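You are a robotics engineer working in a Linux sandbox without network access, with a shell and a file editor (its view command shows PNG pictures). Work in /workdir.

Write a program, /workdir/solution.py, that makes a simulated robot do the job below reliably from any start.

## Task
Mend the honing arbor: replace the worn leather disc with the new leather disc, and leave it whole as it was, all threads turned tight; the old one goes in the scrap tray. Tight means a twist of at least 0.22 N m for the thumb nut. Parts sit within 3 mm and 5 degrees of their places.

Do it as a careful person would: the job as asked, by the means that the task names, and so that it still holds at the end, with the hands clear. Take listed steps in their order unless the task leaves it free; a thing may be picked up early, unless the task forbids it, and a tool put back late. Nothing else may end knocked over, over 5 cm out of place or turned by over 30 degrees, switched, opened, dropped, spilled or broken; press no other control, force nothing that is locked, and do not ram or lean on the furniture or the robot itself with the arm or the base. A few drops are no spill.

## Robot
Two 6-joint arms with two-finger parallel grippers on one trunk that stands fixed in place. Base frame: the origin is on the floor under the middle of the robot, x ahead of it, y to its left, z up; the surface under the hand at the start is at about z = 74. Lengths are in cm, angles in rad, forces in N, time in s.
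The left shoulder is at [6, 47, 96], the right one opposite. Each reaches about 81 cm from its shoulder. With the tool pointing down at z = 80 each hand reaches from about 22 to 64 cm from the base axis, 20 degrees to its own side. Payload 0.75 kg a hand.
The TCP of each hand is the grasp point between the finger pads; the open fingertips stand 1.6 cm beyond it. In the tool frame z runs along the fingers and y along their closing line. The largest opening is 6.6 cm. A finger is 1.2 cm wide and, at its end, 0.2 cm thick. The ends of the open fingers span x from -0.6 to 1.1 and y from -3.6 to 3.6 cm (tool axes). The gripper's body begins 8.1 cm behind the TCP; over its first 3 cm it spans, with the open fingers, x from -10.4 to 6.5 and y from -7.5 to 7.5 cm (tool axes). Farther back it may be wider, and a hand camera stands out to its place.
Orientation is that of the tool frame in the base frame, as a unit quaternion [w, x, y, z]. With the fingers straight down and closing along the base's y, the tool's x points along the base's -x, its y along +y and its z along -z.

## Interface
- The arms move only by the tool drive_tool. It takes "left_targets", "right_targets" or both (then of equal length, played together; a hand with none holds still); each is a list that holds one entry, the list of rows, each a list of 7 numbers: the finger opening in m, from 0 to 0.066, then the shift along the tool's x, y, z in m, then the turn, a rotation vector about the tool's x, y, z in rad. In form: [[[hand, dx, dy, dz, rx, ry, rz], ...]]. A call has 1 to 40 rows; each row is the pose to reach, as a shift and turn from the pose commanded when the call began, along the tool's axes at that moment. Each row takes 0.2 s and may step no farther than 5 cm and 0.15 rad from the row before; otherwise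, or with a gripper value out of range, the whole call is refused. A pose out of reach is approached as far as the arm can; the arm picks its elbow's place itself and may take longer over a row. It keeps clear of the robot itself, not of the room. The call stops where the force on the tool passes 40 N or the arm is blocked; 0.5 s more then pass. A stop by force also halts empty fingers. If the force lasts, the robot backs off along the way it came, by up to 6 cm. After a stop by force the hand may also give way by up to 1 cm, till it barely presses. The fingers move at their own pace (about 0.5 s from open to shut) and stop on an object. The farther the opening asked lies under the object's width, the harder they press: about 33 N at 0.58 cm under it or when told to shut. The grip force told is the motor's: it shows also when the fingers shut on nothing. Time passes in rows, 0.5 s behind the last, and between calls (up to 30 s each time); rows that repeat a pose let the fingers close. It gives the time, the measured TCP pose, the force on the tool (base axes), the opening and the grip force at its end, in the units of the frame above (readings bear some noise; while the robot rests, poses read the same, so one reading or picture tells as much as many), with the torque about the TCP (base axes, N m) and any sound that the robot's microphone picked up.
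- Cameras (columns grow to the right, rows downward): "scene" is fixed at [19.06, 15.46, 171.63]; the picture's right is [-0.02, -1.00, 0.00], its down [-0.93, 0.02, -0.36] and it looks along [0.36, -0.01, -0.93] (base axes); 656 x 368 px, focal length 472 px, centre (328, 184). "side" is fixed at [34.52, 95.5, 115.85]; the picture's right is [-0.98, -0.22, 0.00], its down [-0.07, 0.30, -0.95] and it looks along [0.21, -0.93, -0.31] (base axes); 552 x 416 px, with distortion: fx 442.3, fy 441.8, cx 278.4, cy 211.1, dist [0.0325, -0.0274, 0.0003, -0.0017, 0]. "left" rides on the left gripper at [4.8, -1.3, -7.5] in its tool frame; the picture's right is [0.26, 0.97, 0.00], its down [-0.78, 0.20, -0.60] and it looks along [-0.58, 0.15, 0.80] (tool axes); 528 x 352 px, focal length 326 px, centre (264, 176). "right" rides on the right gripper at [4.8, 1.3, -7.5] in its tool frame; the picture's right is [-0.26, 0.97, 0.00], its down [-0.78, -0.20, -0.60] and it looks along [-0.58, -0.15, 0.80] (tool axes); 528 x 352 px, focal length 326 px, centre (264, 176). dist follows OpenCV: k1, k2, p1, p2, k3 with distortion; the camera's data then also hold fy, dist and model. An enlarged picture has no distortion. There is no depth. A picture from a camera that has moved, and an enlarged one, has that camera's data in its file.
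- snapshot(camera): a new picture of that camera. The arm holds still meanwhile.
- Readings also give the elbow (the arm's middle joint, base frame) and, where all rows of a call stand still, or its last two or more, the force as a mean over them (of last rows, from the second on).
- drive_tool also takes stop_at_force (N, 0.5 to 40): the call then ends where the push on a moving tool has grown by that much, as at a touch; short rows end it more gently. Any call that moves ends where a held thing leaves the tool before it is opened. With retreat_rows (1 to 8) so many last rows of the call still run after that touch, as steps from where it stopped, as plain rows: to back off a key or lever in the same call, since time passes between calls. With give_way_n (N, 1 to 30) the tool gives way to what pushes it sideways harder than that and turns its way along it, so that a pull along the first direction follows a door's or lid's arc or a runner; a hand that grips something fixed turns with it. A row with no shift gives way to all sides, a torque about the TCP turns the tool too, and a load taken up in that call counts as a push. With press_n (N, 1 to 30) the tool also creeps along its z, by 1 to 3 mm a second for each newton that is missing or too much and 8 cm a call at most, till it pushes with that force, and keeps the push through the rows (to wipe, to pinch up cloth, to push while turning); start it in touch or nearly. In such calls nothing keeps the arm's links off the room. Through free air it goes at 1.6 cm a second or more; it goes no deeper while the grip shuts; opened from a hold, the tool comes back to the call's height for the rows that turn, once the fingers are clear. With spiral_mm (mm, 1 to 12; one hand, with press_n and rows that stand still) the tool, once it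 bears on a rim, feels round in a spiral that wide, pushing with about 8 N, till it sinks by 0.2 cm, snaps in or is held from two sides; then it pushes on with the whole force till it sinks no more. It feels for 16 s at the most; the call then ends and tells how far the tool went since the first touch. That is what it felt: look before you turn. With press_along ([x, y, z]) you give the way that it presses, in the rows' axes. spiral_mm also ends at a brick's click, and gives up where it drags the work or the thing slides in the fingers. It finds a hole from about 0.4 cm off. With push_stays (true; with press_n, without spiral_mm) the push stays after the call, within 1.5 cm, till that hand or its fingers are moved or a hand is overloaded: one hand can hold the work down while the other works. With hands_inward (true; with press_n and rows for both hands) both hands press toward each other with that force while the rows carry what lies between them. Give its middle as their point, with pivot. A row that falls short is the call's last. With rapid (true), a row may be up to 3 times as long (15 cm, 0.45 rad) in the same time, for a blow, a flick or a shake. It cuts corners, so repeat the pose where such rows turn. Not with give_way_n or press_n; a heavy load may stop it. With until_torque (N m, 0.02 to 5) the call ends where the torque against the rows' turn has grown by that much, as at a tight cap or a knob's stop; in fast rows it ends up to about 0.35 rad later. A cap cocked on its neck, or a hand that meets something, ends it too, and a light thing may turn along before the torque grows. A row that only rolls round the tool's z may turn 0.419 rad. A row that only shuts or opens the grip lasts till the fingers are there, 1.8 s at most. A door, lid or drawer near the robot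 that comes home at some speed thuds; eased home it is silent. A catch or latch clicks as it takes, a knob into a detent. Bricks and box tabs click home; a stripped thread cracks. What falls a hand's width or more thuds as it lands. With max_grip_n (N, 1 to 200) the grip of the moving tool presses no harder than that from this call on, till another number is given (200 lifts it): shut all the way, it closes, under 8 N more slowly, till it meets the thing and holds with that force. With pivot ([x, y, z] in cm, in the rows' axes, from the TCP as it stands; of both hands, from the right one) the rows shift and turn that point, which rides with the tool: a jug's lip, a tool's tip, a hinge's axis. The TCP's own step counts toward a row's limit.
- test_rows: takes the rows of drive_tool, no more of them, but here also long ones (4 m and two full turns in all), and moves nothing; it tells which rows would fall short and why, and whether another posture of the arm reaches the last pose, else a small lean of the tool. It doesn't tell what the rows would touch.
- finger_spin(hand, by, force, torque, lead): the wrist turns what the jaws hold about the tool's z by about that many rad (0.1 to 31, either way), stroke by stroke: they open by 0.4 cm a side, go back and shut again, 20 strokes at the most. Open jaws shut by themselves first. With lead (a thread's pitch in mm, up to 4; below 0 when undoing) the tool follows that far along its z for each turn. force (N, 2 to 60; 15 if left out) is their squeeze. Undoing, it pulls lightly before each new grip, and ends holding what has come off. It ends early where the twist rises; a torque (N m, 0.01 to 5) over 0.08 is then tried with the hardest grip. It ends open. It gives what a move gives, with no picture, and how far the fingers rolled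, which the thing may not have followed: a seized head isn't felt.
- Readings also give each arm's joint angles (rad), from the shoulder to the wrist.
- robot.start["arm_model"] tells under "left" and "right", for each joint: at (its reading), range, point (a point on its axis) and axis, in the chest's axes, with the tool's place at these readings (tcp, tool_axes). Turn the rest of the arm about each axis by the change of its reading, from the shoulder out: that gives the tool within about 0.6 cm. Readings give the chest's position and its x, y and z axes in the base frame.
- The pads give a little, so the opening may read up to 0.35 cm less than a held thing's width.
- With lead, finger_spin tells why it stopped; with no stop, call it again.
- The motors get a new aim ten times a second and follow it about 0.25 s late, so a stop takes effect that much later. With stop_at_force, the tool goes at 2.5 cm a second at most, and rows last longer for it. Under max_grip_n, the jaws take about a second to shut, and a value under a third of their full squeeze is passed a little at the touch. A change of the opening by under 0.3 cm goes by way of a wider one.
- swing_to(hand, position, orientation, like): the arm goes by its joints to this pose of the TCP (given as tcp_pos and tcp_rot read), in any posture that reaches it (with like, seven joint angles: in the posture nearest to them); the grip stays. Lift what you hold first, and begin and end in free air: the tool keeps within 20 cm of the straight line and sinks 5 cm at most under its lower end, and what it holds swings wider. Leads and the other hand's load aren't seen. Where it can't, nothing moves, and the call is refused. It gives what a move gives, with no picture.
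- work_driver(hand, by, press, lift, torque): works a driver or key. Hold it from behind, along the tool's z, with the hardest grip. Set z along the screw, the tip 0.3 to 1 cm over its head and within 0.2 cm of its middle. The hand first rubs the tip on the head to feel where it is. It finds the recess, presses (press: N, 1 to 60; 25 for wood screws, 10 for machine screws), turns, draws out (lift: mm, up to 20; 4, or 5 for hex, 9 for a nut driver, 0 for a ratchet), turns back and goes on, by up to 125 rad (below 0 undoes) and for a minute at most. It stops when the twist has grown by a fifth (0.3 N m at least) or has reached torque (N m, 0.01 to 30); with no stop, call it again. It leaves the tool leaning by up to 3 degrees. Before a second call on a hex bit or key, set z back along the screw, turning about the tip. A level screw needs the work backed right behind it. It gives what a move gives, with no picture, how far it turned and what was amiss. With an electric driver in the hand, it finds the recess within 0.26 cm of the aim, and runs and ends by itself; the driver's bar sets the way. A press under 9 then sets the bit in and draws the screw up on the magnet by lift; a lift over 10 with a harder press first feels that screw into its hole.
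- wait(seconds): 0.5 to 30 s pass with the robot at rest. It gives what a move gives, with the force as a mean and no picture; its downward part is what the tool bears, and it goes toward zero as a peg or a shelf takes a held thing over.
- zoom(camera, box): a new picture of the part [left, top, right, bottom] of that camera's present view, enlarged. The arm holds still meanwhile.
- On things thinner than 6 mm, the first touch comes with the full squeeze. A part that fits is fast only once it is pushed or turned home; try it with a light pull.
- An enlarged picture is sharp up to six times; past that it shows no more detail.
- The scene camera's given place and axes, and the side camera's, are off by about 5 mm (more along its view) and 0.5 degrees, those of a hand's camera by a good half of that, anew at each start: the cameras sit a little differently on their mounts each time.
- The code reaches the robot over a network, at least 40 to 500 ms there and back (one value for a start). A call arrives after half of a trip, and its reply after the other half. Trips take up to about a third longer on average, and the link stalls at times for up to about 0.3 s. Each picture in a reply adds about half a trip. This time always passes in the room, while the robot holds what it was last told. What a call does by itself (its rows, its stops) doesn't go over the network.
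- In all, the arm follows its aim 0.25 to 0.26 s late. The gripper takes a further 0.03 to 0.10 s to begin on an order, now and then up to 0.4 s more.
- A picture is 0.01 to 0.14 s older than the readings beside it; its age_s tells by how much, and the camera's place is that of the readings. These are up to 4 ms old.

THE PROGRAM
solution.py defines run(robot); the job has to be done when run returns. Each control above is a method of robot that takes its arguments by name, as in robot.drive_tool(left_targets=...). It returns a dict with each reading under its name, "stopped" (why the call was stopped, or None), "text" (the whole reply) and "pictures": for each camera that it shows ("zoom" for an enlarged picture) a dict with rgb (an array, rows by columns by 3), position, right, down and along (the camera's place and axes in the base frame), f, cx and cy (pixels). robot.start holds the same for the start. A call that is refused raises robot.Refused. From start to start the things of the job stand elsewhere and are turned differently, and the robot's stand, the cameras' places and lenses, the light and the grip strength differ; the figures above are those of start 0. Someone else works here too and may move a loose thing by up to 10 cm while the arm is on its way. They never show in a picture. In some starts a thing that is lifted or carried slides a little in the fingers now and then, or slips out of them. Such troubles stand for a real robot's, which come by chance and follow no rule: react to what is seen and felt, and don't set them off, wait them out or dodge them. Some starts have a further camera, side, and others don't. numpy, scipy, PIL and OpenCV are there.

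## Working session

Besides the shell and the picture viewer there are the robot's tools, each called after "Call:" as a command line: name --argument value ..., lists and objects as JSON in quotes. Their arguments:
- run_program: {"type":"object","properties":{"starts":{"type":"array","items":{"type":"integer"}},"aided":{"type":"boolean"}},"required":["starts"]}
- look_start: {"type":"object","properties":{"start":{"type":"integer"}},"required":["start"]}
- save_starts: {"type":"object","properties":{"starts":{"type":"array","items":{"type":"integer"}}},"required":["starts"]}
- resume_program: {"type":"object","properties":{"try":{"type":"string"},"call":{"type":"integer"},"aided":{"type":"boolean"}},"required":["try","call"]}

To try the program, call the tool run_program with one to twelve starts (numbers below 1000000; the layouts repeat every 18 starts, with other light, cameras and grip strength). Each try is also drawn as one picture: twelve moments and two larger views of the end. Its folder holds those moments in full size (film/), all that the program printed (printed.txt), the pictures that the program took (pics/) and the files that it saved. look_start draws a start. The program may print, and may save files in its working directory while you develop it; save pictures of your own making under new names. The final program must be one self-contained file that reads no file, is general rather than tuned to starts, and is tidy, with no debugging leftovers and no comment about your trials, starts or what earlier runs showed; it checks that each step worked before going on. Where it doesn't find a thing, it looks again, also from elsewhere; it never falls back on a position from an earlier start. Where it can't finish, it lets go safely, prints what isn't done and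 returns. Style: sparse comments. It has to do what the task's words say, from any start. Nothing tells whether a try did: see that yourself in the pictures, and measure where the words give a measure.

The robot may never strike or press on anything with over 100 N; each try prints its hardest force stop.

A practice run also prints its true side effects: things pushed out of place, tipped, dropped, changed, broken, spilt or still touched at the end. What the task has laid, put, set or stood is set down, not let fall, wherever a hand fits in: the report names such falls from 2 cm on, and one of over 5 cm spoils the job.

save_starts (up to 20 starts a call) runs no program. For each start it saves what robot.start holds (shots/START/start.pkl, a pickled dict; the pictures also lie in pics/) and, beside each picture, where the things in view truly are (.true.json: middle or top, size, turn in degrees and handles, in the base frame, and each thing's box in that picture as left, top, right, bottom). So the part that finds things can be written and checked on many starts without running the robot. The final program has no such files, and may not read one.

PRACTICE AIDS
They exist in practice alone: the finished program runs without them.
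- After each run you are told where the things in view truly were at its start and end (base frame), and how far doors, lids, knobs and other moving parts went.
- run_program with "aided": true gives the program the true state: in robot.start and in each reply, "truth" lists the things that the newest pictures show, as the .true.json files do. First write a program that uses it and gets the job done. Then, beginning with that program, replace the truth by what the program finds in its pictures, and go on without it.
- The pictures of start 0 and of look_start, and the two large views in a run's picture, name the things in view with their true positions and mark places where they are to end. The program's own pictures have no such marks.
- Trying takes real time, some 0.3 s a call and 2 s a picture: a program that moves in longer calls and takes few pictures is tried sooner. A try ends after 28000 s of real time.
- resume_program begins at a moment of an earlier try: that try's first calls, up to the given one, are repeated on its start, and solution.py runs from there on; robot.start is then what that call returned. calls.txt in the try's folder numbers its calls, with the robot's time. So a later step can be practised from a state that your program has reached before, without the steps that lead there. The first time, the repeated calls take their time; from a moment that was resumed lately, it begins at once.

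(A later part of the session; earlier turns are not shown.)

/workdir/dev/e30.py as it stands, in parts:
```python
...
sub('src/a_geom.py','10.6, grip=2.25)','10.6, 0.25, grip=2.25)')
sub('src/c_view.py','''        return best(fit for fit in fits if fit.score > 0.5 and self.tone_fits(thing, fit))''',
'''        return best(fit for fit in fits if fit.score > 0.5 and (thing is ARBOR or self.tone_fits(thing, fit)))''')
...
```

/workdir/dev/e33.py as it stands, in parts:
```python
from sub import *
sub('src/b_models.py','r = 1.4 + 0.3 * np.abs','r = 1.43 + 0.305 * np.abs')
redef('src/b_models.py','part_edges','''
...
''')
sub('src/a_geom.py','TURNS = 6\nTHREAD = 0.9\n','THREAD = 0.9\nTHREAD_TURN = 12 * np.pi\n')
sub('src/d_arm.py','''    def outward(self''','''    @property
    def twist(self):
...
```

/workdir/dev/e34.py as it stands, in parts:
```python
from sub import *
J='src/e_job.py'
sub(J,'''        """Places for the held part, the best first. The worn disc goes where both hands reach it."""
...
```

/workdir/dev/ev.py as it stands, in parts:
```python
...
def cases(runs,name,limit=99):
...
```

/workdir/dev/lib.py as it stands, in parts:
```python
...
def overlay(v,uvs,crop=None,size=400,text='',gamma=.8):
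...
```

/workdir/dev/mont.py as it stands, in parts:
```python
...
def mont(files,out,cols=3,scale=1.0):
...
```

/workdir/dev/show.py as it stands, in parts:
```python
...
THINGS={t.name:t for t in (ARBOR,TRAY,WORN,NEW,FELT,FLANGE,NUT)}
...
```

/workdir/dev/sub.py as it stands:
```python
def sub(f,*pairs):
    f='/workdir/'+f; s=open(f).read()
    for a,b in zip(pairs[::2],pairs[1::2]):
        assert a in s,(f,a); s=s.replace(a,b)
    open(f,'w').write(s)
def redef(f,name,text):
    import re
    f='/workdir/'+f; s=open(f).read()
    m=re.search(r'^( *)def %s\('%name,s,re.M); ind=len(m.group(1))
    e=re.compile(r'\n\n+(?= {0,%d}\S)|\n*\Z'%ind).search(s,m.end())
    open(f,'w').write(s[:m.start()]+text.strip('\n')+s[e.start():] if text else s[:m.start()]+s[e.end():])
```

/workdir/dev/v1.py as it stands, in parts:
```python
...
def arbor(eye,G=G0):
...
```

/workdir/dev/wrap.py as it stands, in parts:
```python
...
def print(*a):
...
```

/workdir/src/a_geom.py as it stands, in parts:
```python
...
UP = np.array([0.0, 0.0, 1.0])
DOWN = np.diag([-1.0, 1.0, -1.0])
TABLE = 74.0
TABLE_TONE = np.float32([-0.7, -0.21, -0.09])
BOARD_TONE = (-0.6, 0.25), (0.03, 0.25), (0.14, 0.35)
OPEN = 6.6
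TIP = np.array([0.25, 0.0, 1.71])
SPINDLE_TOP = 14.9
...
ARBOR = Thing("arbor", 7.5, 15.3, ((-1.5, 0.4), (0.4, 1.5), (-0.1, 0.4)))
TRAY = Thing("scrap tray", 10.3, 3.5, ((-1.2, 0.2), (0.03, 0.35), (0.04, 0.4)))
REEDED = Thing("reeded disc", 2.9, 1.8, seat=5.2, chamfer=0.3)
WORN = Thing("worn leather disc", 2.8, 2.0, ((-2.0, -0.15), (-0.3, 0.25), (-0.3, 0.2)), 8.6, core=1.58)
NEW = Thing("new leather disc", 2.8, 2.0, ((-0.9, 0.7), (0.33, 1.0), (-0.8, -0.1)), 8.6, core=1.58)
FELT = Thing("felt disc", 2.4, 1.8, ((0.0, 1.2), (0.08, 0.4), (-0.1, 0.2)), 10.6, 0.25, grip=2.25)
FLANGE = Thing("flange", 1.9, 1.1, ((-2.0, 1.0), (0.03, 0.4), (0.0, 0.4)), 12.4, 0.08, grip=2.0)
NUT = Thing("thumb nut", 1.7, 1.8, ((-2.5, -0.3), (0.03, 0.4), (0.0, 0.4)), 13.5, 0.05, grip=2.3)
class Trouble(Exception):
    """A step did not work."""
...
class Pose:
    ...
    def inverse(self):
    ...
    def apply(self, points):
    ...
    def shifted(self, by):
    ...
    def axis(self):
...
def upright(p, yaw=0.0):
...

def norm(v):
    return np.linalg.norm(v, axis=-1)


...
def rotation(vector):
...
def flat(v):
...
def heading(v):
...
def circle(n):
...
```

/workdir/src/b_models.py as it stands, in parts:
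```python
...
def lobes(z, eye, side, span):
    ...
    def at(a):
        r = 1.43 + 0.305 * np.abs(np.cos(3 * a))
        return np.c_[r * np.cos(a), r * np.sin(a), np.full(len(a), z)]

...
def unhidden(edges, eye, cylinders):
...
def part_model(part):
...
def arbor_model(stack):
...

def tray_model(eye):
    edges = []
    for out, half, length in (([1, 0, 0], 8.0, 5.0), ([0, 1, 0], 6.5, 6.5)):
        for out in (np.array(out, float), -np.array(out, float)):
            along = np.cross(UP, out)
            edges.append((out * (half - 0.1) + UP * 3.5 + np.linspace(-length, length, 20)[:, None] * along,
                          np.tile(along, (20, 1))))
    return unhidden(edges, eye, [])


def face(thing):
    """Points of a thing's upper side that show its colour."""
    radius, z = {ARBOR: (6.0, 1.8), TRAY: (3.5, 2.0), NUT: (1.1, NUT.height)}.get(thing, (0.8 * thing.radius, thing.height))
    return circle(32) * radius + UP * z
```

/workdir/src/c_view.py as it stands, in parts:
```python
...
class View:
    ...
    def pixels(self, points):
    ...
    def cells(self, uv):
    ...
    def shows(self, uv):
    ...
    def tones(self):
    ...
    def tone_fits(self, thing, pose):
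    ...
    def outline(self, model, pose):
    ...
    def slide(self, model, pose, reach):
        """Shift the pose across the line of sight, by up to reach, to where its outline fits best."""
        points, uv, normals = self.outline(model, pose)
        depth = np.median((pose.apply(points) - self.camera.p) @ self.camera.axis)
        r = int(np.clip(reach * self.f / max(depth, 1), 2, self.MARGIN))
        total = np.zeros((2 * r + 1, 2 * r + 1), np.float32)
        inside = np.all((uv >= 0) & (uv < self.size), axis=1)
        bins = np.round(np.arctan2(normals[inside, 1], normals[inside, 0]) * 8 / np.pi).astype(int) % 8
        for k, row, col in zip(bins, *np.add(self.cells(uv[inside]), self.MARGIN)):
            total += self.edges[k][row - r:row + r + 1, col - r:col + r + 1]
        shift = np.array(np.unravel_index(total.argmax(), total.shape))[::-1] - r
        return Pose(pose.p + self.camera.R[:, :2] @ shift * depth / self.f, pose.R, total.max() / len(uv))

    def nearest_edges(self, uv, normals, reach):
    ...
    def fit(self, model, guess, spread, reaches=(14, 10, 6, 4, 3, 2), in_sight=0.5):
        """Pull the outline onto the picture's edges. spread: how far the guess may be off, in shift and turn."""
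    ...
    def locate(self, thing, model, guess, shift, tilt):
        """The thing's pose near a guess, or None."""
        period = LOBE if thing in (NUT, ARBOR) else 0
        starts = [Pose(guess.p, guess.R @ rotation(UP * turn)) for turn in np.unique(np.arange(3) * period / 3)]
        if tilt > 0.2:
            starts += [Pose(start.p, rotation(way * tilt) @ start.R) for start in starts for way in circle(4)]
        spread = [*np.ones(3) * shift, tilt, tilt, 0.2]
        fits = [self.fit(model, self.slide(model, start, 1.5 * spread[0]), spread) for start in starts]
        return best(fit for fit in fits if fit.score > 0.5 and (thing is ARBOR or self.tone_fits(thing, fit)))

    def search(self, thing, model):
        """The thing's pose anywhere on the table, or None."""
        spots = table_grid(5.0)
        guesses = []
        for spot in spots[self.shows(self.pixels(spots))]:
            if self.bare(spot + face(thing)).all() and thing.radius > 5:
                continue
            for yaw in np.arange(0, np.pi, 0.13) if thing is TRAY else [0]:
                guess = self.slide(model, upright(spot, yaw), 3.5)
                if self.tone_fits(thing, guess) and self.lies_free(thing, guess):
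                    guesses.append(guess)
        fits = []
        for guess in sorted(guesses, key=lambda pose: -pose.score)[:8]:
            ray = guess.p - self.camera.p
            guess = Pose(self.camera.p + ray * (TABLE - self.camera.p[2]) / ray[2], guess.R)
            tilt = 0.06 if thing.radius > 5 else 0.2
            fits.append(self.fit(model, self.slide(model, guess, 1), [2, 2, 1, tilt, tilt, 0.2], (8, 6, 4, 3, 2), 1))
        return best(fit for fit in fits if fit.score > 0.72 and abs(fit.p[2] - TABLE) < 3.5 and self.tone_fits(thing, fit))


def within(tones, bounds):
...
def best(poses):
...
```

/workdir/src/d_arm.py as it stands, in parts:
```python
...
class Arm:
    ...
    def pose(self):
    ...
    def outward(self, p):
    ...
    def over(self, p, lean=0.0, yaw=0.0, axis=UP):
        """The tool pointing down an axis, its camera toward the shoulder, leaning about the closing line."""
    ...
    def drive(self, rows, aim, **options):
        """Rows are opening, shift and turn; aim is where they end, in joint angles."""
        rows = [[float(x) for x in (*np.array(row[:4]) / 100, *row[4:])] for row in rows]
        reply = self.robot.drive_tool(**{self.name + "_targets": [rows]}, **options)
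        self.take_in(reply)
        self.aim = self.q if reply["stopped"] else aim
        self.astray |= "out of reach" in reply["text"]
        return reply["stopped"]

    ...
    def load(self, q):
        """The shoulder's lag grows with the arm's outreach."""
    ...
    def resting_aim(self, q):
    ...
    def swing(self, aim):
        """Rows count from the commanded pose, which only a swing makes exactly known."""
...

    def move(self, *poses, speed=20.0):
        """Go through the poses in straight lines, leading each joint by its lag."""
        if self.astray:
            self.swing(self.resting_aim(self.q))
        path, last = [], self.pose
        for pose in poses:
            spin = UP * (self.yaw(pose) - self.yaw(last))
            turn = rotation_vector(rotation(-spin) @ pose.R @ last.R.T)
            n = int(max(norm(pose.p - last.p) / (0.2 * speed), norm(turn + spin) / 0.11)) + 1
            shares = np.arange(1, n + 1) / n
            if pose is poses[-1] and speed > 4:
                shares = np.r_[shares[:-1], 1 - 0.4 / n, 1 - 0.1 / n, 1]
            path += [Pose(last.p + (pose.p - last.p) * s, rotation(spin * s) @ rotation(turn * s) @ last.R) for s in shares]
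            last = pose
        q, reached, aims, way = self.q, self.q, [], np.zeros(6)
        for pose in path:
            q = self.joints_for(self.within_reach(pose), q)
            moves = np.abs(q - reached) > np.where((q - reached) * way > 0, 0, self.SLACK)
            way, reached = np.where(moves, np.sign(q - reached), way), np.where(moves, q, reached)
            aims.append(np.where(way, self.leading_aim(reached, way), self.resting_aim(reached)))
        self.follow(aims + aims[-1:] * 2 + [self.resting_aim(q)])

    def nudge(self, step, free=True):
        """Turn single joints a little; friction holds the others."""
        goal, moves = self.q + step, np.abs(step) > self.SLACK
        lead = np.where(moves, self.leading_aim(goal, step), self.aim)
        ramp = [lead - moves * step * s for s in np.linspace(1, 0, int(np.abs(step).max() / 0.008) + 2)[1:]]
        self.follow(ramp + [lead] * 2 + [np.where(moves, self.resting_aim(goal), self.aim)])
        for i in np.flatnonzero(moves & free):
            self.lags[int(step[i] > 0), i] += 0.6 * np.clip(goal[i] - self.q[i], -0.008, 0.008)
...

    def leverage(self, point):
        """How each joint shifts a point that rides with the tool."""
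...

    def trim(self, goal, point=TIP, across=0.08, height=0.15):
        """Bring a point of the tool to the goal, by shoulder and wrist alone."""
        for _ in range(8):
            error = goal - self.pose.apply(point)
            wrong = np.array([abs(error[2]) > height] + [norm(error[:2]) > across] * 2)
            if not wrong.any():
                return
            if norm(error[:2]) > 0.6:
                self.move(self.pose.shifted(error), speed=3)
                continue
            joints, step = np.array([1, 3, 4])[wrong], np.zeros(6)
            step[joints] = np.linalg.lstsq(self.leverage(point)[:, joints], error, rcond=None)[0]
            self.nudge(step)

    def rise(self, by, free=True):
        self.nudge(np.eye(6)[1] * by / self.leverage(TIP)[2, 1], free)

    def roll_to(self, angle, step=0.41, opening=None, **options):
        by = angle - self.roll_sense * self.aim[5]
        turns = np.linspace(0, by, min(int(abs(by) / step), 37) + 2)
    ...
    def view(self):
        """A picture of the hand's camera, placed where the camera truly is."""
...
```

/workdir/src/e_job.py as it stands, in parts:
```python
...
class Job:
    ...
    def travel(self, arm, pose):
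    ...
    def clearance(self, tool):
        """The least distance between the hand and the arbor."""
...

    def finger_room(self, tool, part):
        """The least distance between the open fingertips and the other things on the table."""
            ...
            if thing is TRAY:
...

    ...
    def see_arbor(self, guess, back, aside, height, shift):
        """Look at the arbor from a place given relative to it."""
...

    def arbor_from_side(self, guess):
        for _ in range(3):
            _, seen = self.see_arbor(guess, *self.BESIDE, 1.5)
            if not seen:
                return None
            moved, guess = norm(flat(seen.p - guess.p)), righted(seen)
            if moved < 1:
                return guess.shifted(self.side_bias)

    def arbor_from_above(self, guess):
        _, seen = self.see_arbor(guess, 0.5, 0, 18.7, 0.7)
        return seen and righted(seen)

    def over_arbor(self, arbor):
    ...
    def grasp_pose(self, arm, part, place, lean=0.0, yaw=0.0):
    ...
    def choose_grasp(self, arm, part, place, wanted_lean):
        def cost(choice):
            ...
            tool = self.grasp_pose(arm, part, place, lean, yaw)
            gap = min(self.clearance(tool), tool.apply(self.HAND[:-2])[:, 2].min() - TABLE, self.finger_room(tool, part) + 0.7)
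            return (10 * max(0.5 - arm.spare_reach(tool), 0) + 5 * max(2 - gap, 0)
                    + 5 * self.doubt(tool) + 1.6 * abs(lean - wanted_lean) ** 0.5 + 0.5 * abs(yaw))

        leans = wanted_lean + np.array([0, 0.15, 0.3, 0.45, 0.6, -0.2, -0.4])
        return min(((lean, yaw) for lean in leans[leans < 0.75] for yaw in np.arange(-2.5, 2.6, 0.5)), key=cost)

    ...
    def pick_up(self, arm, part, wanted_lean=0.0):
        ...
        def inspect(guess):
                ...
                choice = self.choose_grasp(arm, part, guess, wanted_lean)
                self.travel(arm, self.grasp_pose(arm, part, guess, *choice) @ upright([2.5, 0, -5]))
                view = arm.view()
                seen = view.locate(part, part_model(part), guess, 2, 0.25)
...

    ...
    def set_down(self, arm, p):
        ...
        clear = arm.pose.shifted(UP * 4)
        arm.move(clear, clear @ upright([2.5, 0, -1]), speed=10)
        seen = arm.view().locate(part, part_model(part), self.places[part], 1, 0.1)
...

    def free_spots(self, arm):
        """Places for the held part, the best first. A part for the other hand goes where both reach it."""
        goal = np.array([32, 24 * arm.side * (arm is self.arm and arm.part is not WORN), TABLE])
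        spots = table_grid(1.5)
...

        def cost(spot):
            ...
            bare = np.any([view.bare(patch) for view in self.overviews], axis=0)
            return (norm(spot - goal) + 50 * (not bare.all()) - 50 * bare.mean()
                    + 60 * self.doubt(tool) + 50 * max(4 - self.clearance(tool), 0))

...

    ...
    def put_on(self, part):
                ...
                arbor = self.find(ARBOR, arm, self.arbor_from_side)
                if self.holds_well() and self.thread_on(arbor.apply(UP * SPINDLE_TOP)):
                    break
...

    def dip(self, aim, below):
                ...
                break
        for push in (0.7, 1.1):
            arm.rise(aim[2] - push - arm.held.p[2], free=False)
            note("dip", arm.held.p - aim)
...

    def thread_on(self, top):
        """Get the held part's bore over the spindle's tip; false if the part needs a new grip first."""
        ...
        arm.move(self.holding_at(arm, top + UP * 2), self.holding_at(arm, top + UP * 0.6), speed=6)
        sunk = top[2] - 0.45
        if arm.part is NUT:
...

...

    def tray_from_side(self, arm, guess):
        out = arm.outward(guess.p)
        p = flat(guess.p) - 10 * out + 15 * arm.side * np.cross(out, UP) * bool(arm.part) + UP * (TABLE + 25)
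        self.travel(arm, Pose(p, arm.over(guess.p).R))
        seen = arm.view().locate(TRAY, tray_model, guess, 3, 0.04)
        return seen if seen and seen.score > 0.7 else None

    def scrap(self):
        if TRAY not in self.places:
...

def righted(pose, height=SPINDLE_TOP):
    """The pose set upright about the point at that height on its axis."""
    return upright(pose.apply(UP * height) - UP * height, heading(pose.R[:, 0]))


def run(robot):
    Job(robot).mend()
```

```bash
cd /workdir; for s in 1 10; do grep -E "stroke|STOP" runs/013_start$s/notes.txt | cut -c1-150; done; cd dev; python3 - <<'E'
from lib import *
for s in (1,10):
  start,log=pickle.load(open(f'/workdir/runs/013_start{s}/log.pkl','rb'))
  for i,(n,k,r) in enumerate(log):
    if 'until_torque' in k: print(s,i+1,len(k['left_targets'][0]),round(r['time']-log[i-1][2]['time'],1),r['left_wrist_force'],r['left_moment'],r['left_joint angles'][6])
E
```

```text
[206 411s] stroke 34.778 0.003 3.270 [-0.02 -0.03 0.78] | true [43.4, 12.3, 89.2] y-115 t0 [43.4, 12.3, 81.5] y-61 t0
[209 420s] stroke 28.996 0.008 3.260 [-0.5 -0.03 0.58] | true [43.0, 12.2, 89.1] y-87 t0 [43.0, 12.2, 81.5] y-65 t0
[212 430s] stroke 23.205 0.069 3.270 [-0.3 -0.12 0.57] | true [43.0, 12.2, 89.0] y-58 t0 [43.0, 12.2, 81.5] y-65 t0
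[216 441s] stroke 17.421 0.028 3.260 [-0.11 -0.22 0.58] | true [43.0, 12.2, 88.8] y-27 t0 [43.0, 12.2, 81.5] y-65 t0
[220 452s] stroke 11.639 0.065 3.290 [-0.17 -0.21 0.44] | true [43.0, 12.2, 88.7] y3 t0 [43.0, 12.2, 81.5] y-65 t0
[224 462s] stroke 5.855 0.006 3.270 [-0.25 -0.16 0.24] | true [43.0, 12.2, 88.6] y33 t0 [43.0, 12.2, 81.5] y-65 t0
[231 479s] stroke 0.062 0.055 3.280 [-0.2 -0.21 0.05] | true [43.0, 12.2, 88.4] y62 t0 [43.0, 12.2, 81.5] y-65 t0
[234 488s] STOP drive_tool stopped in row 10 (left hand): the torque grew by the amount asked; the commanded pose is now the measured one
[234 488s] stroke -1.284 -0.111 3.280 [-0.52 -0.26 0.13] | true [43.0, 12.2, 88.4] y-14 t0 [43.0, 12.2, 81.5] y-65 t0
[236 442s] stroke 34.810 0.062 3.250 [0.3 -0.17 1.1 ] | true [46.6, 7.4, 89.3] y-57 t0 [46.6, 7.4, 81.5] y-44 t0
[240 453s] stroke 29.026 0.057 3.290 [0.15 0.17 0.55] | true [46.7, 7.6, 89.1] y-29 t0 [46.7, 7.6, 81.5] y-42 t0
[243 463s] stroke 23.240 0.027 3.260 [0.27 0.12 0.62] | true [46.7, 7.6, 88.9] y1 t0 [46.7, 7.6, 81.5] y-42 t0
[246 474s] stroke 17.452 0.059 3.280 [0.26 0.15 0.65] | true [46.8, 7.6, 88.8] y30 t0 [46.8, 7.6, 81.5] y-42 t0
[249 484s] stroke 11.670 0.006 3.300 [0.19 0.21 0.55] | true [46.8, 7.6, 88.7] y60 t0 [46.8, 7.6, 81.5] y-42 t0
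[257 500s] stroke 5.879 0.044 3.270 [0.22 0.18 0.24] | true [46.8, 7.6, 88.5] y90 t0 [46.8, 7.6, 81.5] y-42 t0
[261 513s] stroke 0.093 0.058 3.280 [0.23 0.45 -0.04] | true [46.8, 7.9, 88.4] y120 t0 [46.8, 7.9, 81.5] y-40 t0
[264 521s] STOP drive_tool stopped in row 4 (left hand): the torque grew by the amount asked; the commanded pose is now the measured one
[264 521s] stroke -0.386 -0.149 3.260 [0.33 0.23 0.19] | true [46.8, 7.9, 88.4] y93 t0 [46.8, 7.9, 81.5] y-40 t0
1 206 8 2.4 [-2.5, 1.0, -0.5] [-0.06, 0.11, 0.01] -2.89
1 209 15 3.8 [-3.9, 1.2, 1.2] [0.38, -0.06, 0.0] -2.885
1 212 15 3.9 [-0.8, -2.3, -3.3] [0.36, 0.01, 0.07] -2.892
1 216 15 3.8 [1.3, -3.9, -1.8] [0.22, 0.01, 0.03] -2.887
1 220 15 3.7 [1.2, -3.0, 0.4] [0.33, 0.05, 0.07] -2.885
1 224 15 3.8 [-2.8, -1.7, -1.9] [0.34, 0.05, 0.01] -2.885
1 230 10 2.9 [-5.7, 3.9, 0.0] [0.18, -0.14, 0.06] -0.942
1 231 13 3.3 [0.7, -3.4, 0.3] [0.31, 0.06, 0.06] -2.889
1 234 38 3.3 [-2.1, 2.2, 0.1] [-0.24, -0.43, -0.14] 1.553
10 236 8 2.3 [5.5, -2.9, 0.5] [-0.13, 0.11, 0.06] -2.887
10 240 15 3.7 [-3.8, 6.3, -3.3] [-0.32, 0.08, 0.06] -2.885
10 243 15 3.6 [9.5, -7.0, 4.0] [-0.01, 0.24, 0.03] -2.885
10 246 15 3.7 [3.1, 0.5, 0.4] [-0.25, 0.1, 0.06] -2.889
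10 249 15 3.7 [1.1, 0.9, -1.9] [-0.21, 0.17, 0.01] -2.883
10 257 15 3.8 [4.0, -2.6, -0.4] [-0.09, 0.25, 0.05] -2.892
10 260 10 2.7 [0.9, 1.9, -1.1] [-0.23, 0.13, 0.05] -0.963
10 261 13 3.2 [-8.3, 11.5, -6.5] [-0.36, -0.05, 0.06] -2.887
10 264 38 2.1 [3.7, -3.0, 2.1] [0.18, -0.01, -0.15] 2.417
```

```bash
cd /workdir/dev && cat > e35.py <<'E'
from sub import *
J='src/e_job.py'; A='src/d_arm.py'; V='src/c_view.py'
sub(A,'''self.astray |= "out of reach" in reply["text"]''','''self.astray |= bool(reply["stopped"]) or "out of reach" in reply["text"]''',
'''        if self.astray:
            self.swing(self.resting_aim(self.q))
''','''        self.regain_aim()
''','''    def move(self''','''    def regain_aim(self):
        if self.astray:
            self.swing(self.resting_aim(self.q))

    def move(self''','''        goal, moves = self.q + step''','''        self.regain_aim()
        goal, moves = self.q + step''')
redef(A,'trim','''
    def trim(self, goal, point=TIP, across=0.08, height=0.15):
        """Bring a point of the tool to the goal, by shoulder and wrist alone if it is near."""
        R = self.pose.R
        for _ in range(8):
            error = goal - self.pose.apply(point)
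            wrong = np.array([abs(error[2]) > height] + [norm(error[:2]) > across] * 2)
            if not wrong.any():
                return
            if norm(error[:2]) > 0.6 or abs(error[2]) > 1.2:
                self.move(Pose(goal - R @ point, R), speed=3)
                continue
            joints, step = np.array([1, 3, 4])[wrong], np.zeros(6)
            step[joints] = np.linalg.lstsq(self.leverage(point)[:, joints], error, rcond=None)[0]
            self.nudge(step)
        if norm(goal - self.pose.apply(point)) > 0.7:
            self.astray, self.lags = True, self.LAGS.copy()
            raise Trouble(f"the {self.name} hand does not get to its place")
''')
sub(V,'''(thing is ARBOR or self.tone_fits(thing, fit)))''','''(known or self.tone_fits(thing, fit)))''',
'''        return best(fit for fit in fits if fit.score > 0.5''','''        known = thing is ARBOR or 0.1 < spread[0] < 1
        return best(fit for fit in fits if fit.score > 0.5''')
sub('src/a_geom.py','((0.0, 1.2), (0.08','((-0.35, 1.2), (0.08')
sub('src/b_models.py','r = 1.43 + 0.305','r = 1.455 + 0.31')
redef('src/b_models.py','face','''
def face(thing):
    """Points of a thing's upper side that show its colour."""
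    special = {ARBOR: (6.0, 1.8), TRAY: ([6.0, 4.8, 0], 3.0), NUT: (1.1, NUT.height)}
    radius, z = special.get(thing, (0.8 * thing.radius, thing.height))
    return circle(32) * radius + UP * z
''')
sub(V,'''        return best(fit for fit in fits if fit.score > 0.72 and abs(fit.p[2] - TABLE) < 3.5 and self.tone_fits(thing, fit))
''','''        seen = best(fit for fit in fits if fit.score > 0.72 and abs(fit.p[2] - TABLE) < 3.5 and self.tone_fits(thing, fit))
        return seen and righted(seen, thing.height)
''')
redef(J,'righted','')
sub('src/a_geom.py','''def norm(v)''','''def righted(pose, height=SPINDLE_TOP):
    """The pose set upright about the point at that height on its axis."""
    return Pose(pose.apply(UP * height) - UP * height, rotation(UP * heading(pose.R[:, 0])), pose.score)


def norm(v)''')
redef(J,'arbor_from_side','''
    def arbor_from_side(self, guess):
        """A held part hides much of the arbor, so its height is then taken as known."""
        height = self.places[ARBOR].p[2] - self.side_bias[2]
        for _ in range(3):
            guess = Pose(flat(guess.p) + UP * height, guess.R)
            _, seen = self.see_arbor(guess, *self.BESIDE, [1.5, 1.5, 0.01 if self.arm.part else 1.5])
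            if not seen:
                return None
            moved, guess = norm(flat(seen.p - guess.p)), righted(seen)
            if moved < 1:
                return guess.shifted(self.side_bias)
''')
sub(J,'''self.thread_on(arbor.apply(UP * SPINDLE_TOP))''','''self.thread_on(arbor.apply(UP * SPINDLE_TOP) + 0.12 * arm.outward(arbor.p))''',
'sunk = top[2] - 0.45','sunk = top[2] - 0.65','for push in (0.7, 1.1):\n            arm.rise(aim[2] - push','for push in (0.35, 0.75):\n            arm.rise(below - push',
'''            gap = min(self.clearance(tool), tool.apply(self.HAND[:-2])[:, 2].min() - TABLE, self.finger_room(tool, part) + 0.7)
''','''            nearest, _, lowest = tool.apply(self.HAND[:-2]).min(axis=0)
            gap = min(self.clearance(tool), lowest - TABLE, nearest - TRUNK, self.finger_room(tool, part) + 0.7)
''','0.6, -0.2, -0.4])','0.6, -0.2, -0.4, -0.6])',
'''                self.travel(arm, self.grasp_pose(arm, part, guess, *choice) @ upright([2.5, 0, -5]))
''','''                self.travel(arm, self.off_trunk(self.grasp_pose(arm, part, guess, *choice) @ upright([2.5, 0, -5])))
''','arm.move(clear, clear @ upright([2.5, 0, -1]), speed=10)','arm.move(clear, self.off_trunk(clear @ upright([2.5, 0, -1])), speed=10)',
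'''    def finger_room(''','''    def off_trunk(self, tool):
        return tool.shifted([max(TRUNK + 2 - tool.apply(self.HAND)[:, 0].min(), 0), 0, 0])

    def finger_room(''',
'goal = np.array([32, 24','goal = np.array([34, 24','return (norm(spot - goal) + 50','return (norm(spot - goal) + 2 * max(31 - spot[0], 0) + 50')
sub('src/a_geom.py','TABLE = 74.0\n','TABLE = 74.0\nTRUNK = 16.0\n')
redef(J,'tray_from_side','''
    def tray_from_side(self, arm, guess):
        guess, out = Pose(flat(guess.p) + UP * TABLE, guess.R), arm.outward(guess.p)
        p = guess.p - 12 * out + 18 * arm.side * np.cross(out, UP) * bool(arm.part) + UP * 25
        self.travel(arm, self.off_trunk(Pose(p, arm.over(guess.p).R)))
        seen = arm.view().locate(TRAY, tray_model, guess, [3, 3, 0.15], 0.015)
        return righted(seen, TRAY.height) if seen and seen.score > 0.7 else None
''')
E
python3 e35.py; cd ..; ./build.sh dev/wrap.py; cd dev; cat > t26.py <<'E'
from ev import *
for s in (1,2,7,8,10,11,16):
    for run,n,v,t in cases([f'013_start{s}'],'scrap tray',2):
        g=righted(Pose(*n['guess'][:2]),3.5); g.p[2]=74
        r=v.locate(TRAY,tray_model,g,[3,3,.15],.015)
        d=r and v.locate(WORN,part_model(WORN),righted(r,3.5).shifted(UP*.4),3,.05)
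        print(s,n['n'],r and (r.apply(UP*1.7)-t['centre'],round(r.score,2)),d and (r.inverse().apply(d.p),round(d.score,2)))
for s in (7,8):
    last=None
    for run,n,v,t in cases([f'013_start{s}'],'arbor'):
        if n['guess'][2]!=1.5: continue
        if v.clear.mean()<last[1]-.02 if last else False:
            g=Pose(*n['guess'][:2]); g.p[2]=last[0]
            r=v.locate(ARBOR,arbor_model([THINGS[x] for x in n['stack']]),g,[1.5,1.5,.01],.02); print(s,n['n'],'held',r.apply(UP*14.9)-UP*7.4-t['centre'],round(r.score,2))
        else: last=(n['p'][2],v.clear.mean()); print(s,n['n'],'    ',Pose(n['p'],n['R']).apply(UP*14.9)-UP*7.4-t['centre'])
E
python3 t26.py
```

```text
1 256 (array([-0.5 , -1.04,  0.39]), np.float32(0.79)) None
1 264 (array([-0.57, -0.82, -0.2 ]), np.float32(0.85)) (array([-1.04, -0.06,  0.77]), np.float32(1.0))
2 251 (array([-0.69,  0.41,  0.12]), np.float32(0.84)) None
2 259 (array([-0.23,  0.07, -0.46]), np.float32(1.0)) (array([-0.18, -0.27,  0.86]), np.float32(1.0))
7 370 (array([-0.96, -2.9 , -2.42]), np.float32(0.73)) (array([ 0.25,  2.87, -5.02]), np.float32(0.6))
7 378 (array([-0.66, -0.83,  0.55]), np.float32(0.78)) (array([-2.74,  0.16,  0.11]), np.float32(1.0))
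8 275 (array([-2.07,  0.69,  0.56]), np.float32(0.7)) None
8 281 (array([-0.74,  0.79,  0.38]), np.float32(0.78)) None
10 288 (array([-0.68, -0.7 , -0.64]), np.float32(0.85)) None
10 296 None None
11 330 (array([-0.29,  1.07, -0.26]), np.float32(1.0)) None
11 338 (array([-0.17,  0.47,  0.27]), np.float32(0.66)) (array([ 1.08, -0.72,  0.31]), np.float32(1.0))
16 253 (array([0.23, 0.7 , 0.07]), np.float32(0.82)) None
16 261 None None
7 18      [-0.1   0.86  0.14]
7 71      [-0.04  1.    0.11]
7 88      [-0.11  0.96  0.18]
7 105      [-0.17  0.96  0.13]
7 141 held [-0.06  0.96  0.13] 0.93
7 195      [-0.09  0.97  0.06]
7 204 held [-0.09  0.97  0.02] 0.88
7 213      [-0.2   0.97  0.26]
7 222 held [-0.19  0.96  0.22] 0.85
7 261      [-0.15  1.    0.15]
7 270 held [-0.11  0.99  0.12] 0.87
7 312      [-0.04  0.94  0.16]
7 357      [-0.18  0.94  0.19]
8 18      [-0.36 -0.05  0.29]
8 57      [-0.31 -0.04  0.29]
8 71      [-0.34 -0.07  0.37]
8 85      [-0.39 -0.06  0.3 ]
8 109 held [-0.34 -0.08  0.38] 0.85
8 122      [-0.38 -0.07  0.29]
8 131 held [-0.3  -0.06  0.29] 0.99
8 170      [-0.37 -0.07  0.34]
8 179 held [-0.37 -0.05  0.34] 0.99
8 195      [-0.35 -0.06  0.3 ]
8 204 held [-0.36 -0.08  0.32] 0.89
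8 222      [-0.4  -0.07  0.35]
8 263      [-0.4  -0.11  0.38]
```

```bash
cd /workdir/dev && cat > e36.py <<'E'
from sub import *
V='src/c_view.py'
sub(V,'"""Shift the pose across the line of sight, by up to reach, to where its outline fits best."""','"""Shift the pose at its height, by up to about reach, to where its outline fits best."""',
'''        depth = np.median((pose.apply(points) - self.camera.p) @ self.camera.axis)
''','''        sight = pose.apply(points).mean(axis=0) - self.camera.p
        depth = sight @ self.camera.axis
''','''        return Pose(pose.p + self.camera.R[:, :2] @ shift * depth / self.f, pose.R, total.max() / len(uv))
''','''        ray = sight + self.camera.R[:, :2] @ shift * depth / self.f
        return Pose(pose.p + ray * sight[2] / ray[2] - sight, pose.R, total.max() / len(uv))
''','''            ray = guess.p - self.camera.p
            guess = Pose(self.camera.p + ray * (TABLE - self.camera.p[2]) / ray[2], guess.R)
''','')
E
python3 e36.py; cat > t26.py <<'E'
from ev import *
ims=[]
for s in (1,2,7,8,10,11,16):
    for run,n,v,t in cases([f'013_start{s}'],'scrap tray',3 if s==8 else 2):
        g=righted(Pose(*n['guess'][:2]),3.5); g.p[2]=74
        v.tone_fits=lambda *a:True
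        r=v.locate(TRAY,tray_model,g,[3,3,.15],.015)
        uv=v.pixels(r.apply(face(TRAY))); tn=v.tones[v.cells(uv[v.shows(uv)])]
        print(s,n['n'],r.apply(UP*1.7)-t['centre'],round(r.score,2),round(within(tn,TRAY.tone).mean(),2),np.percentile(tn,[20,80],axis=0).T.ravel())
        if s in (1,7,10,11): ims.append(overlay(v,[v.outline(tray_model,r)[1]],1.2,380))
mont(ims,'m.png',4,1)
E
python3 t26.py
```

```text
1 256 [-0.29 -1.21  0.01] 0.76 1.0 [-0.19 -0.09  0.14  0.15  0.11  0.12]
1 264 [-0.56 -0.82 -0.17] 0.86 0.94 [-0.06  0.14  0.15  0.17  0.11  0.13]
2 251 [-0.47  0.31 -0.06] 0.9 0.93 [-0.04  0.06  0.16  0.17  0.09  0.11]
2 259 [-0.26  0.05 -0.37] 1.0 0.62 [0.13 0.21 0.17 0.19 0.11 0.11]
7 370 [-2.61 -1.68 -0.  ] 0.81 0.82 [-0.39 -0.15  0.13  0.15  0.11  0.15]
7 378 [-0.21 -0.79 -0.09] 0.96 0.91 [-0.9  -0.07  0.09  0.11  0.17  0.2 ]
8 275 [-1.3   0.61 -0.01] 0.64 1.0 [-0.08  0.04  0.17  0.18  0.1   0.11]
8 281 [-0.46  0.64  0.01] 0.78 1.0 [-0.09  0.03  0.17  0.18  0.1   0.11]
8 289 [-0.51  0.28 -0.2 ] 1.0 0.47 [0.01 0.32 0.17 0.18 0.1  0.11]
10 288 [-1.07 -0.5   0.01] 0.93 1.0 [-0.14 -0.01  0.16  0.17  0.1   0.12]
10 296 [-0.19 -0.27 -0.01] 1.0 0.38 [0.08 0.29 0.18 0.19 0.11 0.12]
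11 330 [-0.32  1.06 -0.2 ] 1.0 0.86 [0.09 0.17 0.17 0.19 0.11 0.12]
11 338 [ 0.1   0.5  -0.23] 0.91 1.0 [-0.22 -0.04  0.18  0.19  0.1   0.12]
16 253 [ 0.3   0.66 -0.05] 0.82 1.0 [-0.13  0.    0.16  0.18  0.1   0.11]
16 261 [-0.27  0.27 -0.09] 1.0 0.34 [0.16 0.36 0.17 0.18 0.1  0.11]
```

View /workdir/dev/m.png

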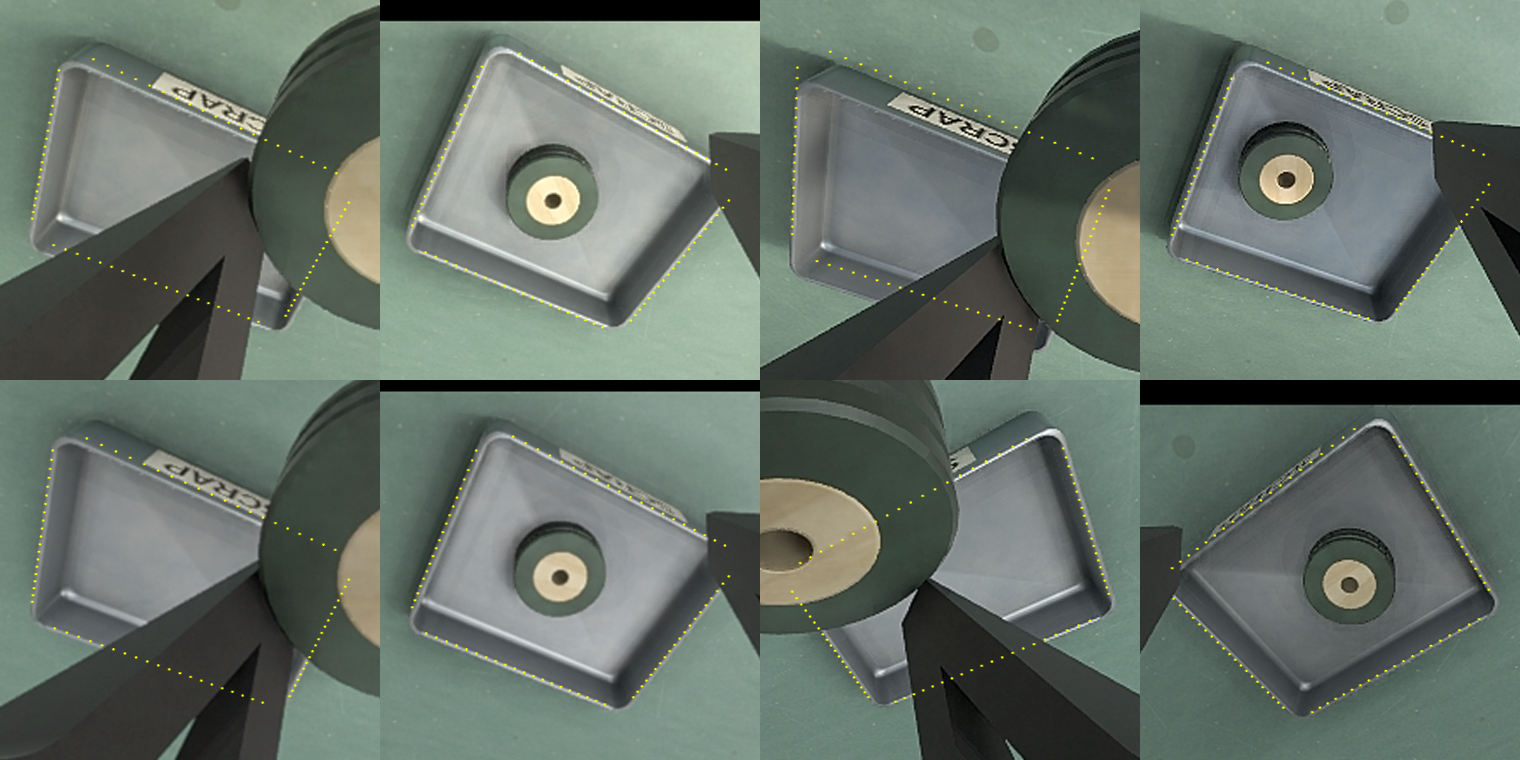

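```bash
cd /workdir/dev && cat > e37.py <<'E'
from sub import *
redef('src/b_models.py','tray_model','''
def tray_model(eye):
    """The rim, and the foot of the far walls."""
    edges = []
    for out, half, length in zip(circle(4), (8.0, 6.5) * 2, (5.0, 6.5) * 2):
        along = np.cross(UP, out)
        for inset, z, n in [(0.1, TRAY.height, 20)] + [(0.5, 0.6, 10)] * int(eye @ out < 0):
            middle = out * (half - inset) + UP * z
            edges.append((middle + np.linspace(-length, length, n)[:, None] * along, np.tile(along, (n, 1))))
    return unhidden(edges, eye, [])
''')
sub('src/a_geom.py','((-1.2, 0.2), (0.03, 0.35)','((-1.2, 0.5), (0.03, 0.35)')
E
python3 e37.py; python3 t26.py | cut -c1-45; cat t10.py; python3 t10.py 2>&1 | tail -20 | cut -c1-200
```

```text
1 256 [-0.28 -1.22 -0.01] 0.78 1.0 [-0.19 -0.
1 264 [-0.61 -1.14 -0.01] 0.86 1.0 [-0.09  0.
2 251 [-0.48  0.32 -0.06] 0.84 1.0 [-0.04  0.
2 259 [-0.42  0.03 -0.16] 1.0 1.0 [0.09 0.21 
7 370 [-0.77 -1.69  0.  ] 0.94 1.0 [-0.39 -0.
7 378 [-0.02 -0.82 -0.04] 0.87 0.88 [-0.86 -0
8 275 [-1.18  0.52 -0.01] 0.62 1.0 [-0.08  0.
8 281 [-0.37  0.6  -0.03] 0.68 1.0 [-0.1   0.
8 289 [-0.44  0.26 -0.09] 0.96 1.0 [-0.01  0.
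10 288 [-1.08 -0.51 -0.  ] 0.91 1.0 [-0.14 -0
10 296 [-0.11 -0.34  0.16] 0.97 1.0 [0.04 0.2
11 330 [-0.25  1.07 -0.2 ] 0.98 1.0 [0.08 0.1
11 338 [ 0.23  0.49 -0.24] 0.96 1.0 [-0.22 -0
16 253 [ 0.3   0.66 -0.04] 0.84 1.0 [-0.13  0
16 261 [-0.27  0.26 -0.09] 0.84 1.0 [0.16 0.3
from lib import *
class R: pass
for s in range(18):
    st=shot(s); T=truths(s); r=R(); r.start=st; out=[]; t0=time.time()
    for cam in ('left','right','scene'):
        v=Arm(r,cam).view(st['pictures'][cam]) if cam!='scene' else View(st['pictures'][cam])
        for th,m,n in ((ARBOR,arbor_model([WORN,FELT,FLANGE,NUT]),'arbor foot'),(NEW,part_model(NEW),'leather disc'),(TRAY,tray_model,'scrap tray')):
            f=v.search(th,m)
            out.append('    -    ' if f is None else f"{norm((f.p-T[n]['centre'])[:2]) if n in T else -1:4.1f}/{f.score:.2f}")
        out.append('|')
    print('%2d'%s,*out,round(time.time()-t0))
Traceback (most recent call last):
  File "/workdir/dev/t10.py", line 6, in <module>
    v=Arm(r,cam).view(st['pictures'][cam]) if cam!='scene' else View(st['pictures'][cam])
      ~~~~~~~~~~~~~~~^^^^^^^^^^^^^^^^^^^^^
TypeError: Arm.view() takes 1 positional argument but 2 were given
```

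```bash
cd /workdir/dev && sed -i "s/r=R(); r.start=st;/r=R(); r.start=st; r.snapshot=lambda camera:st;/; s/view(st\['pictures'\]\[cam\]) if/view() if/" t10.py && python3 t10.py 2>&1 | tail -20 | cut -c1-200
```

```text
 0     -      1.5/1.00     -     |     -         -      3.0/0.99 |  0.6/0.87     -      0.2/0.79 | 6
 1  2.3/0.90     -         -     |     -         -      0.8/0.91 |  0.1/0.92  0.7/1.00  0.3/0.99 | 6
 2     -         -         -     |     -         -      0.7/0.99 |  0.9/0.87  1.2/1.00  0.5/0.79 | 6
 3     -      1.5/0.99     -     |     -         -      0.6/0.93 |  0.4/0.89     -         -     | 6
 4  1.1/0.76  2.0/0.97     -     |     -         -      0.5/0.97 |  1.0/0.93  1.1/0.79  1.0/0.92 | 7
 5     -         -         -     |     -         -      1.3/0.90 |  0.6/0.90  1.0/0.88  0.5/0.90 | 5
 6  1.4/0.85     -         -     |     -         -      0.9/1.00 |  0.4/0.86  0.7/0.99  0.5/0.95 | 7
 7     -      2.8/1.00     -     |     -         -      2.8/0.82 |  0.5/0.92  0.5/1.00  0.6/0.91 | 6
 8     -      2.8/1.00     -     |     -         -      0.5/0.88 |  0.7/0.91  0.9/0.99  0.5/0.99 | 7
 9     -         -         -     |     -         -     -1.0/0.98 |  0.4/0.91  0.3/1.00 -1.0/0.95 | 6
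10     -      1.1/0.99     -     |     -         -      2.0/0.87 |  1.0/0.85  1.3/1.00  0.5/0.94 | 6
11  1.1/0.93  1.9/1.00     -     |     -         -      1.0/0.91 |  1.4/0.90  1.1/0.99  2.1/0.86 | 7
12     -         -         -     |     -         -      3.0/0.92 |  0.2/0.92  0.3/0.99  0.3/0.91 | 6
13     -      2.6/0.98     -     |     -         -      1.9/0.93 |  1.0/0.92  1.1/0.98  1.3/0.98 | 6
14  1.3/0.90     -         -     |     -         -      2.5/0.99 |  0.9/0.90  1.2/0.85  1.1/0.81 | 7
15     -      0.8/0.99     -     |     -         -      1.9/0.89 |  0.9/0.95  1.2/0.99  1.0/0.91 | 7
16     -      1.6/0.98     -     |     -         -      0.3/1.00 |  0.8/0.94  0.9/1.00  0.9/0.99 | 5
17  0.3/0.84  0.5/1.00     -     |     -         -      3.6/0.90 |  0.4/0.93  1.6/1.00  0.5/0.92 | 6
```

```bash
cd /workdir && ls && cat build.sh && wc -l src/*.py dev/wrap.py && cat src/a_geom.py
```

```text
build.sh
dev
nt
pics
runs
shots
solution.py
src
start0
#!/bin/bash
cd /workdir; cat src/*.py $@ > solution.py; python3 -c "import ast;ast.parse(open('solution.py').read())"; python3 -m pyflakes solution.py 2>/dev/null
  128 src/a_geom.py
   97 src/b_models.py
  185 src/c_view.py
  275 src/d_arm.py
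  555 src/e_job.py
   69 dev/wrap.py
 1309 total
"""Replace the worn leather disc of the honing arbor. Lengths are in cm, angles in rad."""
from contextlib import suppress
from copy import copy
from dataclasses import dataclass
from functools import cached_property, partial

import cv2
import numpy as np
from scipy.spatial.transform import Rotation

UP = np.array([0.0, 0.0, 1.0])
DOWN = np.diag([-1.0, 1.0, -1.0])
TABLE = 74.0
TRUNK = 16.0
TABLE_TONE = np.float32([-0.7, -0.21, -0.09])
BOARD_TONE = (-0.6, 0.25), (0.03, 0.25), (0.14, 0.35)
OPEN = 6.6
TIP = np.array([0.25, 0.0, 1.71])
SPINDLE_TOP = 14.9
BORE = 0.52
LOBE = np.pi / 3
THREAD = 0.9
THREAD_TURN = 12 * np.pi
TIGHT = 0.22


@dataclass(frozen=True)
class Thing:
    """tone bounds its brightness, redness and blueness, as logarithms relative to the table's."""
    name: str
    radius: float
    height: float
    tone: tuple = ()
    seat: float = 0.0
    chamfer: float = 0.12
    core: float = 0.0
    grip: float = 2.3


ARBOR = Thing("arbor", 7.5, 15.3, ((-1.5, 0.4), (0.4, 1.5), (-0.1, 0.4)))
TRAY = Thing("scrap tray", 10.3, 3.5, ((-1.2, 0.5), (0.03, 0.35), (0.04, 0.4)))
REEDED = Thing("reeded disc", 2.9, 1.8, seat=5.2, chamfer=0.3)
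WORN = Thing("worn leather disc", 2.8, 2.0, ((-2.0, -0.15), (-0.3, 0.25), (-0.3, 0.2)), 8.6, core=1.58)
NEW = Thing("new leather disc", 2.8, 2.0, ((-0.9, 0.7), (0.33, 1.0), (-0.8, -0.1)), 8.6, core=1.58)
FELT = Thing("felt disc", 2.4, 1.8, ((-0.35, 1.2), (0.08, 0.4), (-0.1, 0.2)), 10.6, 0.25, grip=2.25)
FLANGE = Thing("flange", 1.9, 1.1, ((-2.0, 1.0), (0.03, 0.4), (0.0, 0.4)), 12.4, 0.08, grip=2.0)
NUT = Thing("thumb nut", 1.7, 1.8, ((-2.5, -0.3), (0.03, 0.4), (0.0, 0.4)), 13.5, 0.05, grip=2.3)


class Trouble(Exception):
    """A step did not work."""


@dataclass
class Pose:
    p: np.ndarray
    R: np.ndarray
    score: float = 0.0

    def __matmul__(self, other):
        return Pose(self.p + self.R @ other.p, self.R @ other.R)

    def inverse(self):
        return Pose(-self.R.T @ self.p, self.R.T)

    def apply(self, points):
        return points @ self.R.T + self.p

    def shifted(self, by):
        return Pose(self.p + by, self.R)

    @property
    def axis(self):
        return self.R[:, 2]


def upright(p, yaw=0.0):
    return Pose(np.array(p, float), rotation(UP * yaw))


def righted(pose, height=SPINDLE_TOP):
    """The pose set upright about the point at that height on its axis."""
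    return Pose(pose.apply(UP * height) - UP * height, rotation(UP * heading(pose.R[:, 0])), pose.score)


def norm(v):
    return np.linalg.norm(v, axis=-1)


def unit(v):
    return v / np.maximum(norm(v), 1e-9)[..., None]


def rotation(vector):
    return cv2.Rodrigues(np.array(vector, float))[0]


def rotation_vector(R):
    w = np.array([R[2, 1] - R[1, 2], R[0, 2] - R[2, 0], R[1, 0] - R[0, 1]]) / 2
    return unit(w) * np.arctan2(norm(w), (np.trace(R) - 1) / 2)


def angle(a, b):
    return np.arctan2(norm(np.cross(a, b)), a @ b)


def aligning(a, b):
    """The least rotation that takes direction a to direction b."""
    return rotation(unit(np.cross(a, b)) * angle(a, b))


def flat(v):
    return v * np.array([1.0, 1.0, 0.0])


def heading(v):
    return np.arctan2(v[1], v[0])


def wrap(a, period=2 * np.pi):
    return (a + period / 2) % period - period / 2


def circle(n):
    a = np.linspace(0, 2 * np.pi, n, endpoint=False)
    return np.c_[np.cos(a), np.sin(a), np.zeros(n)]
```

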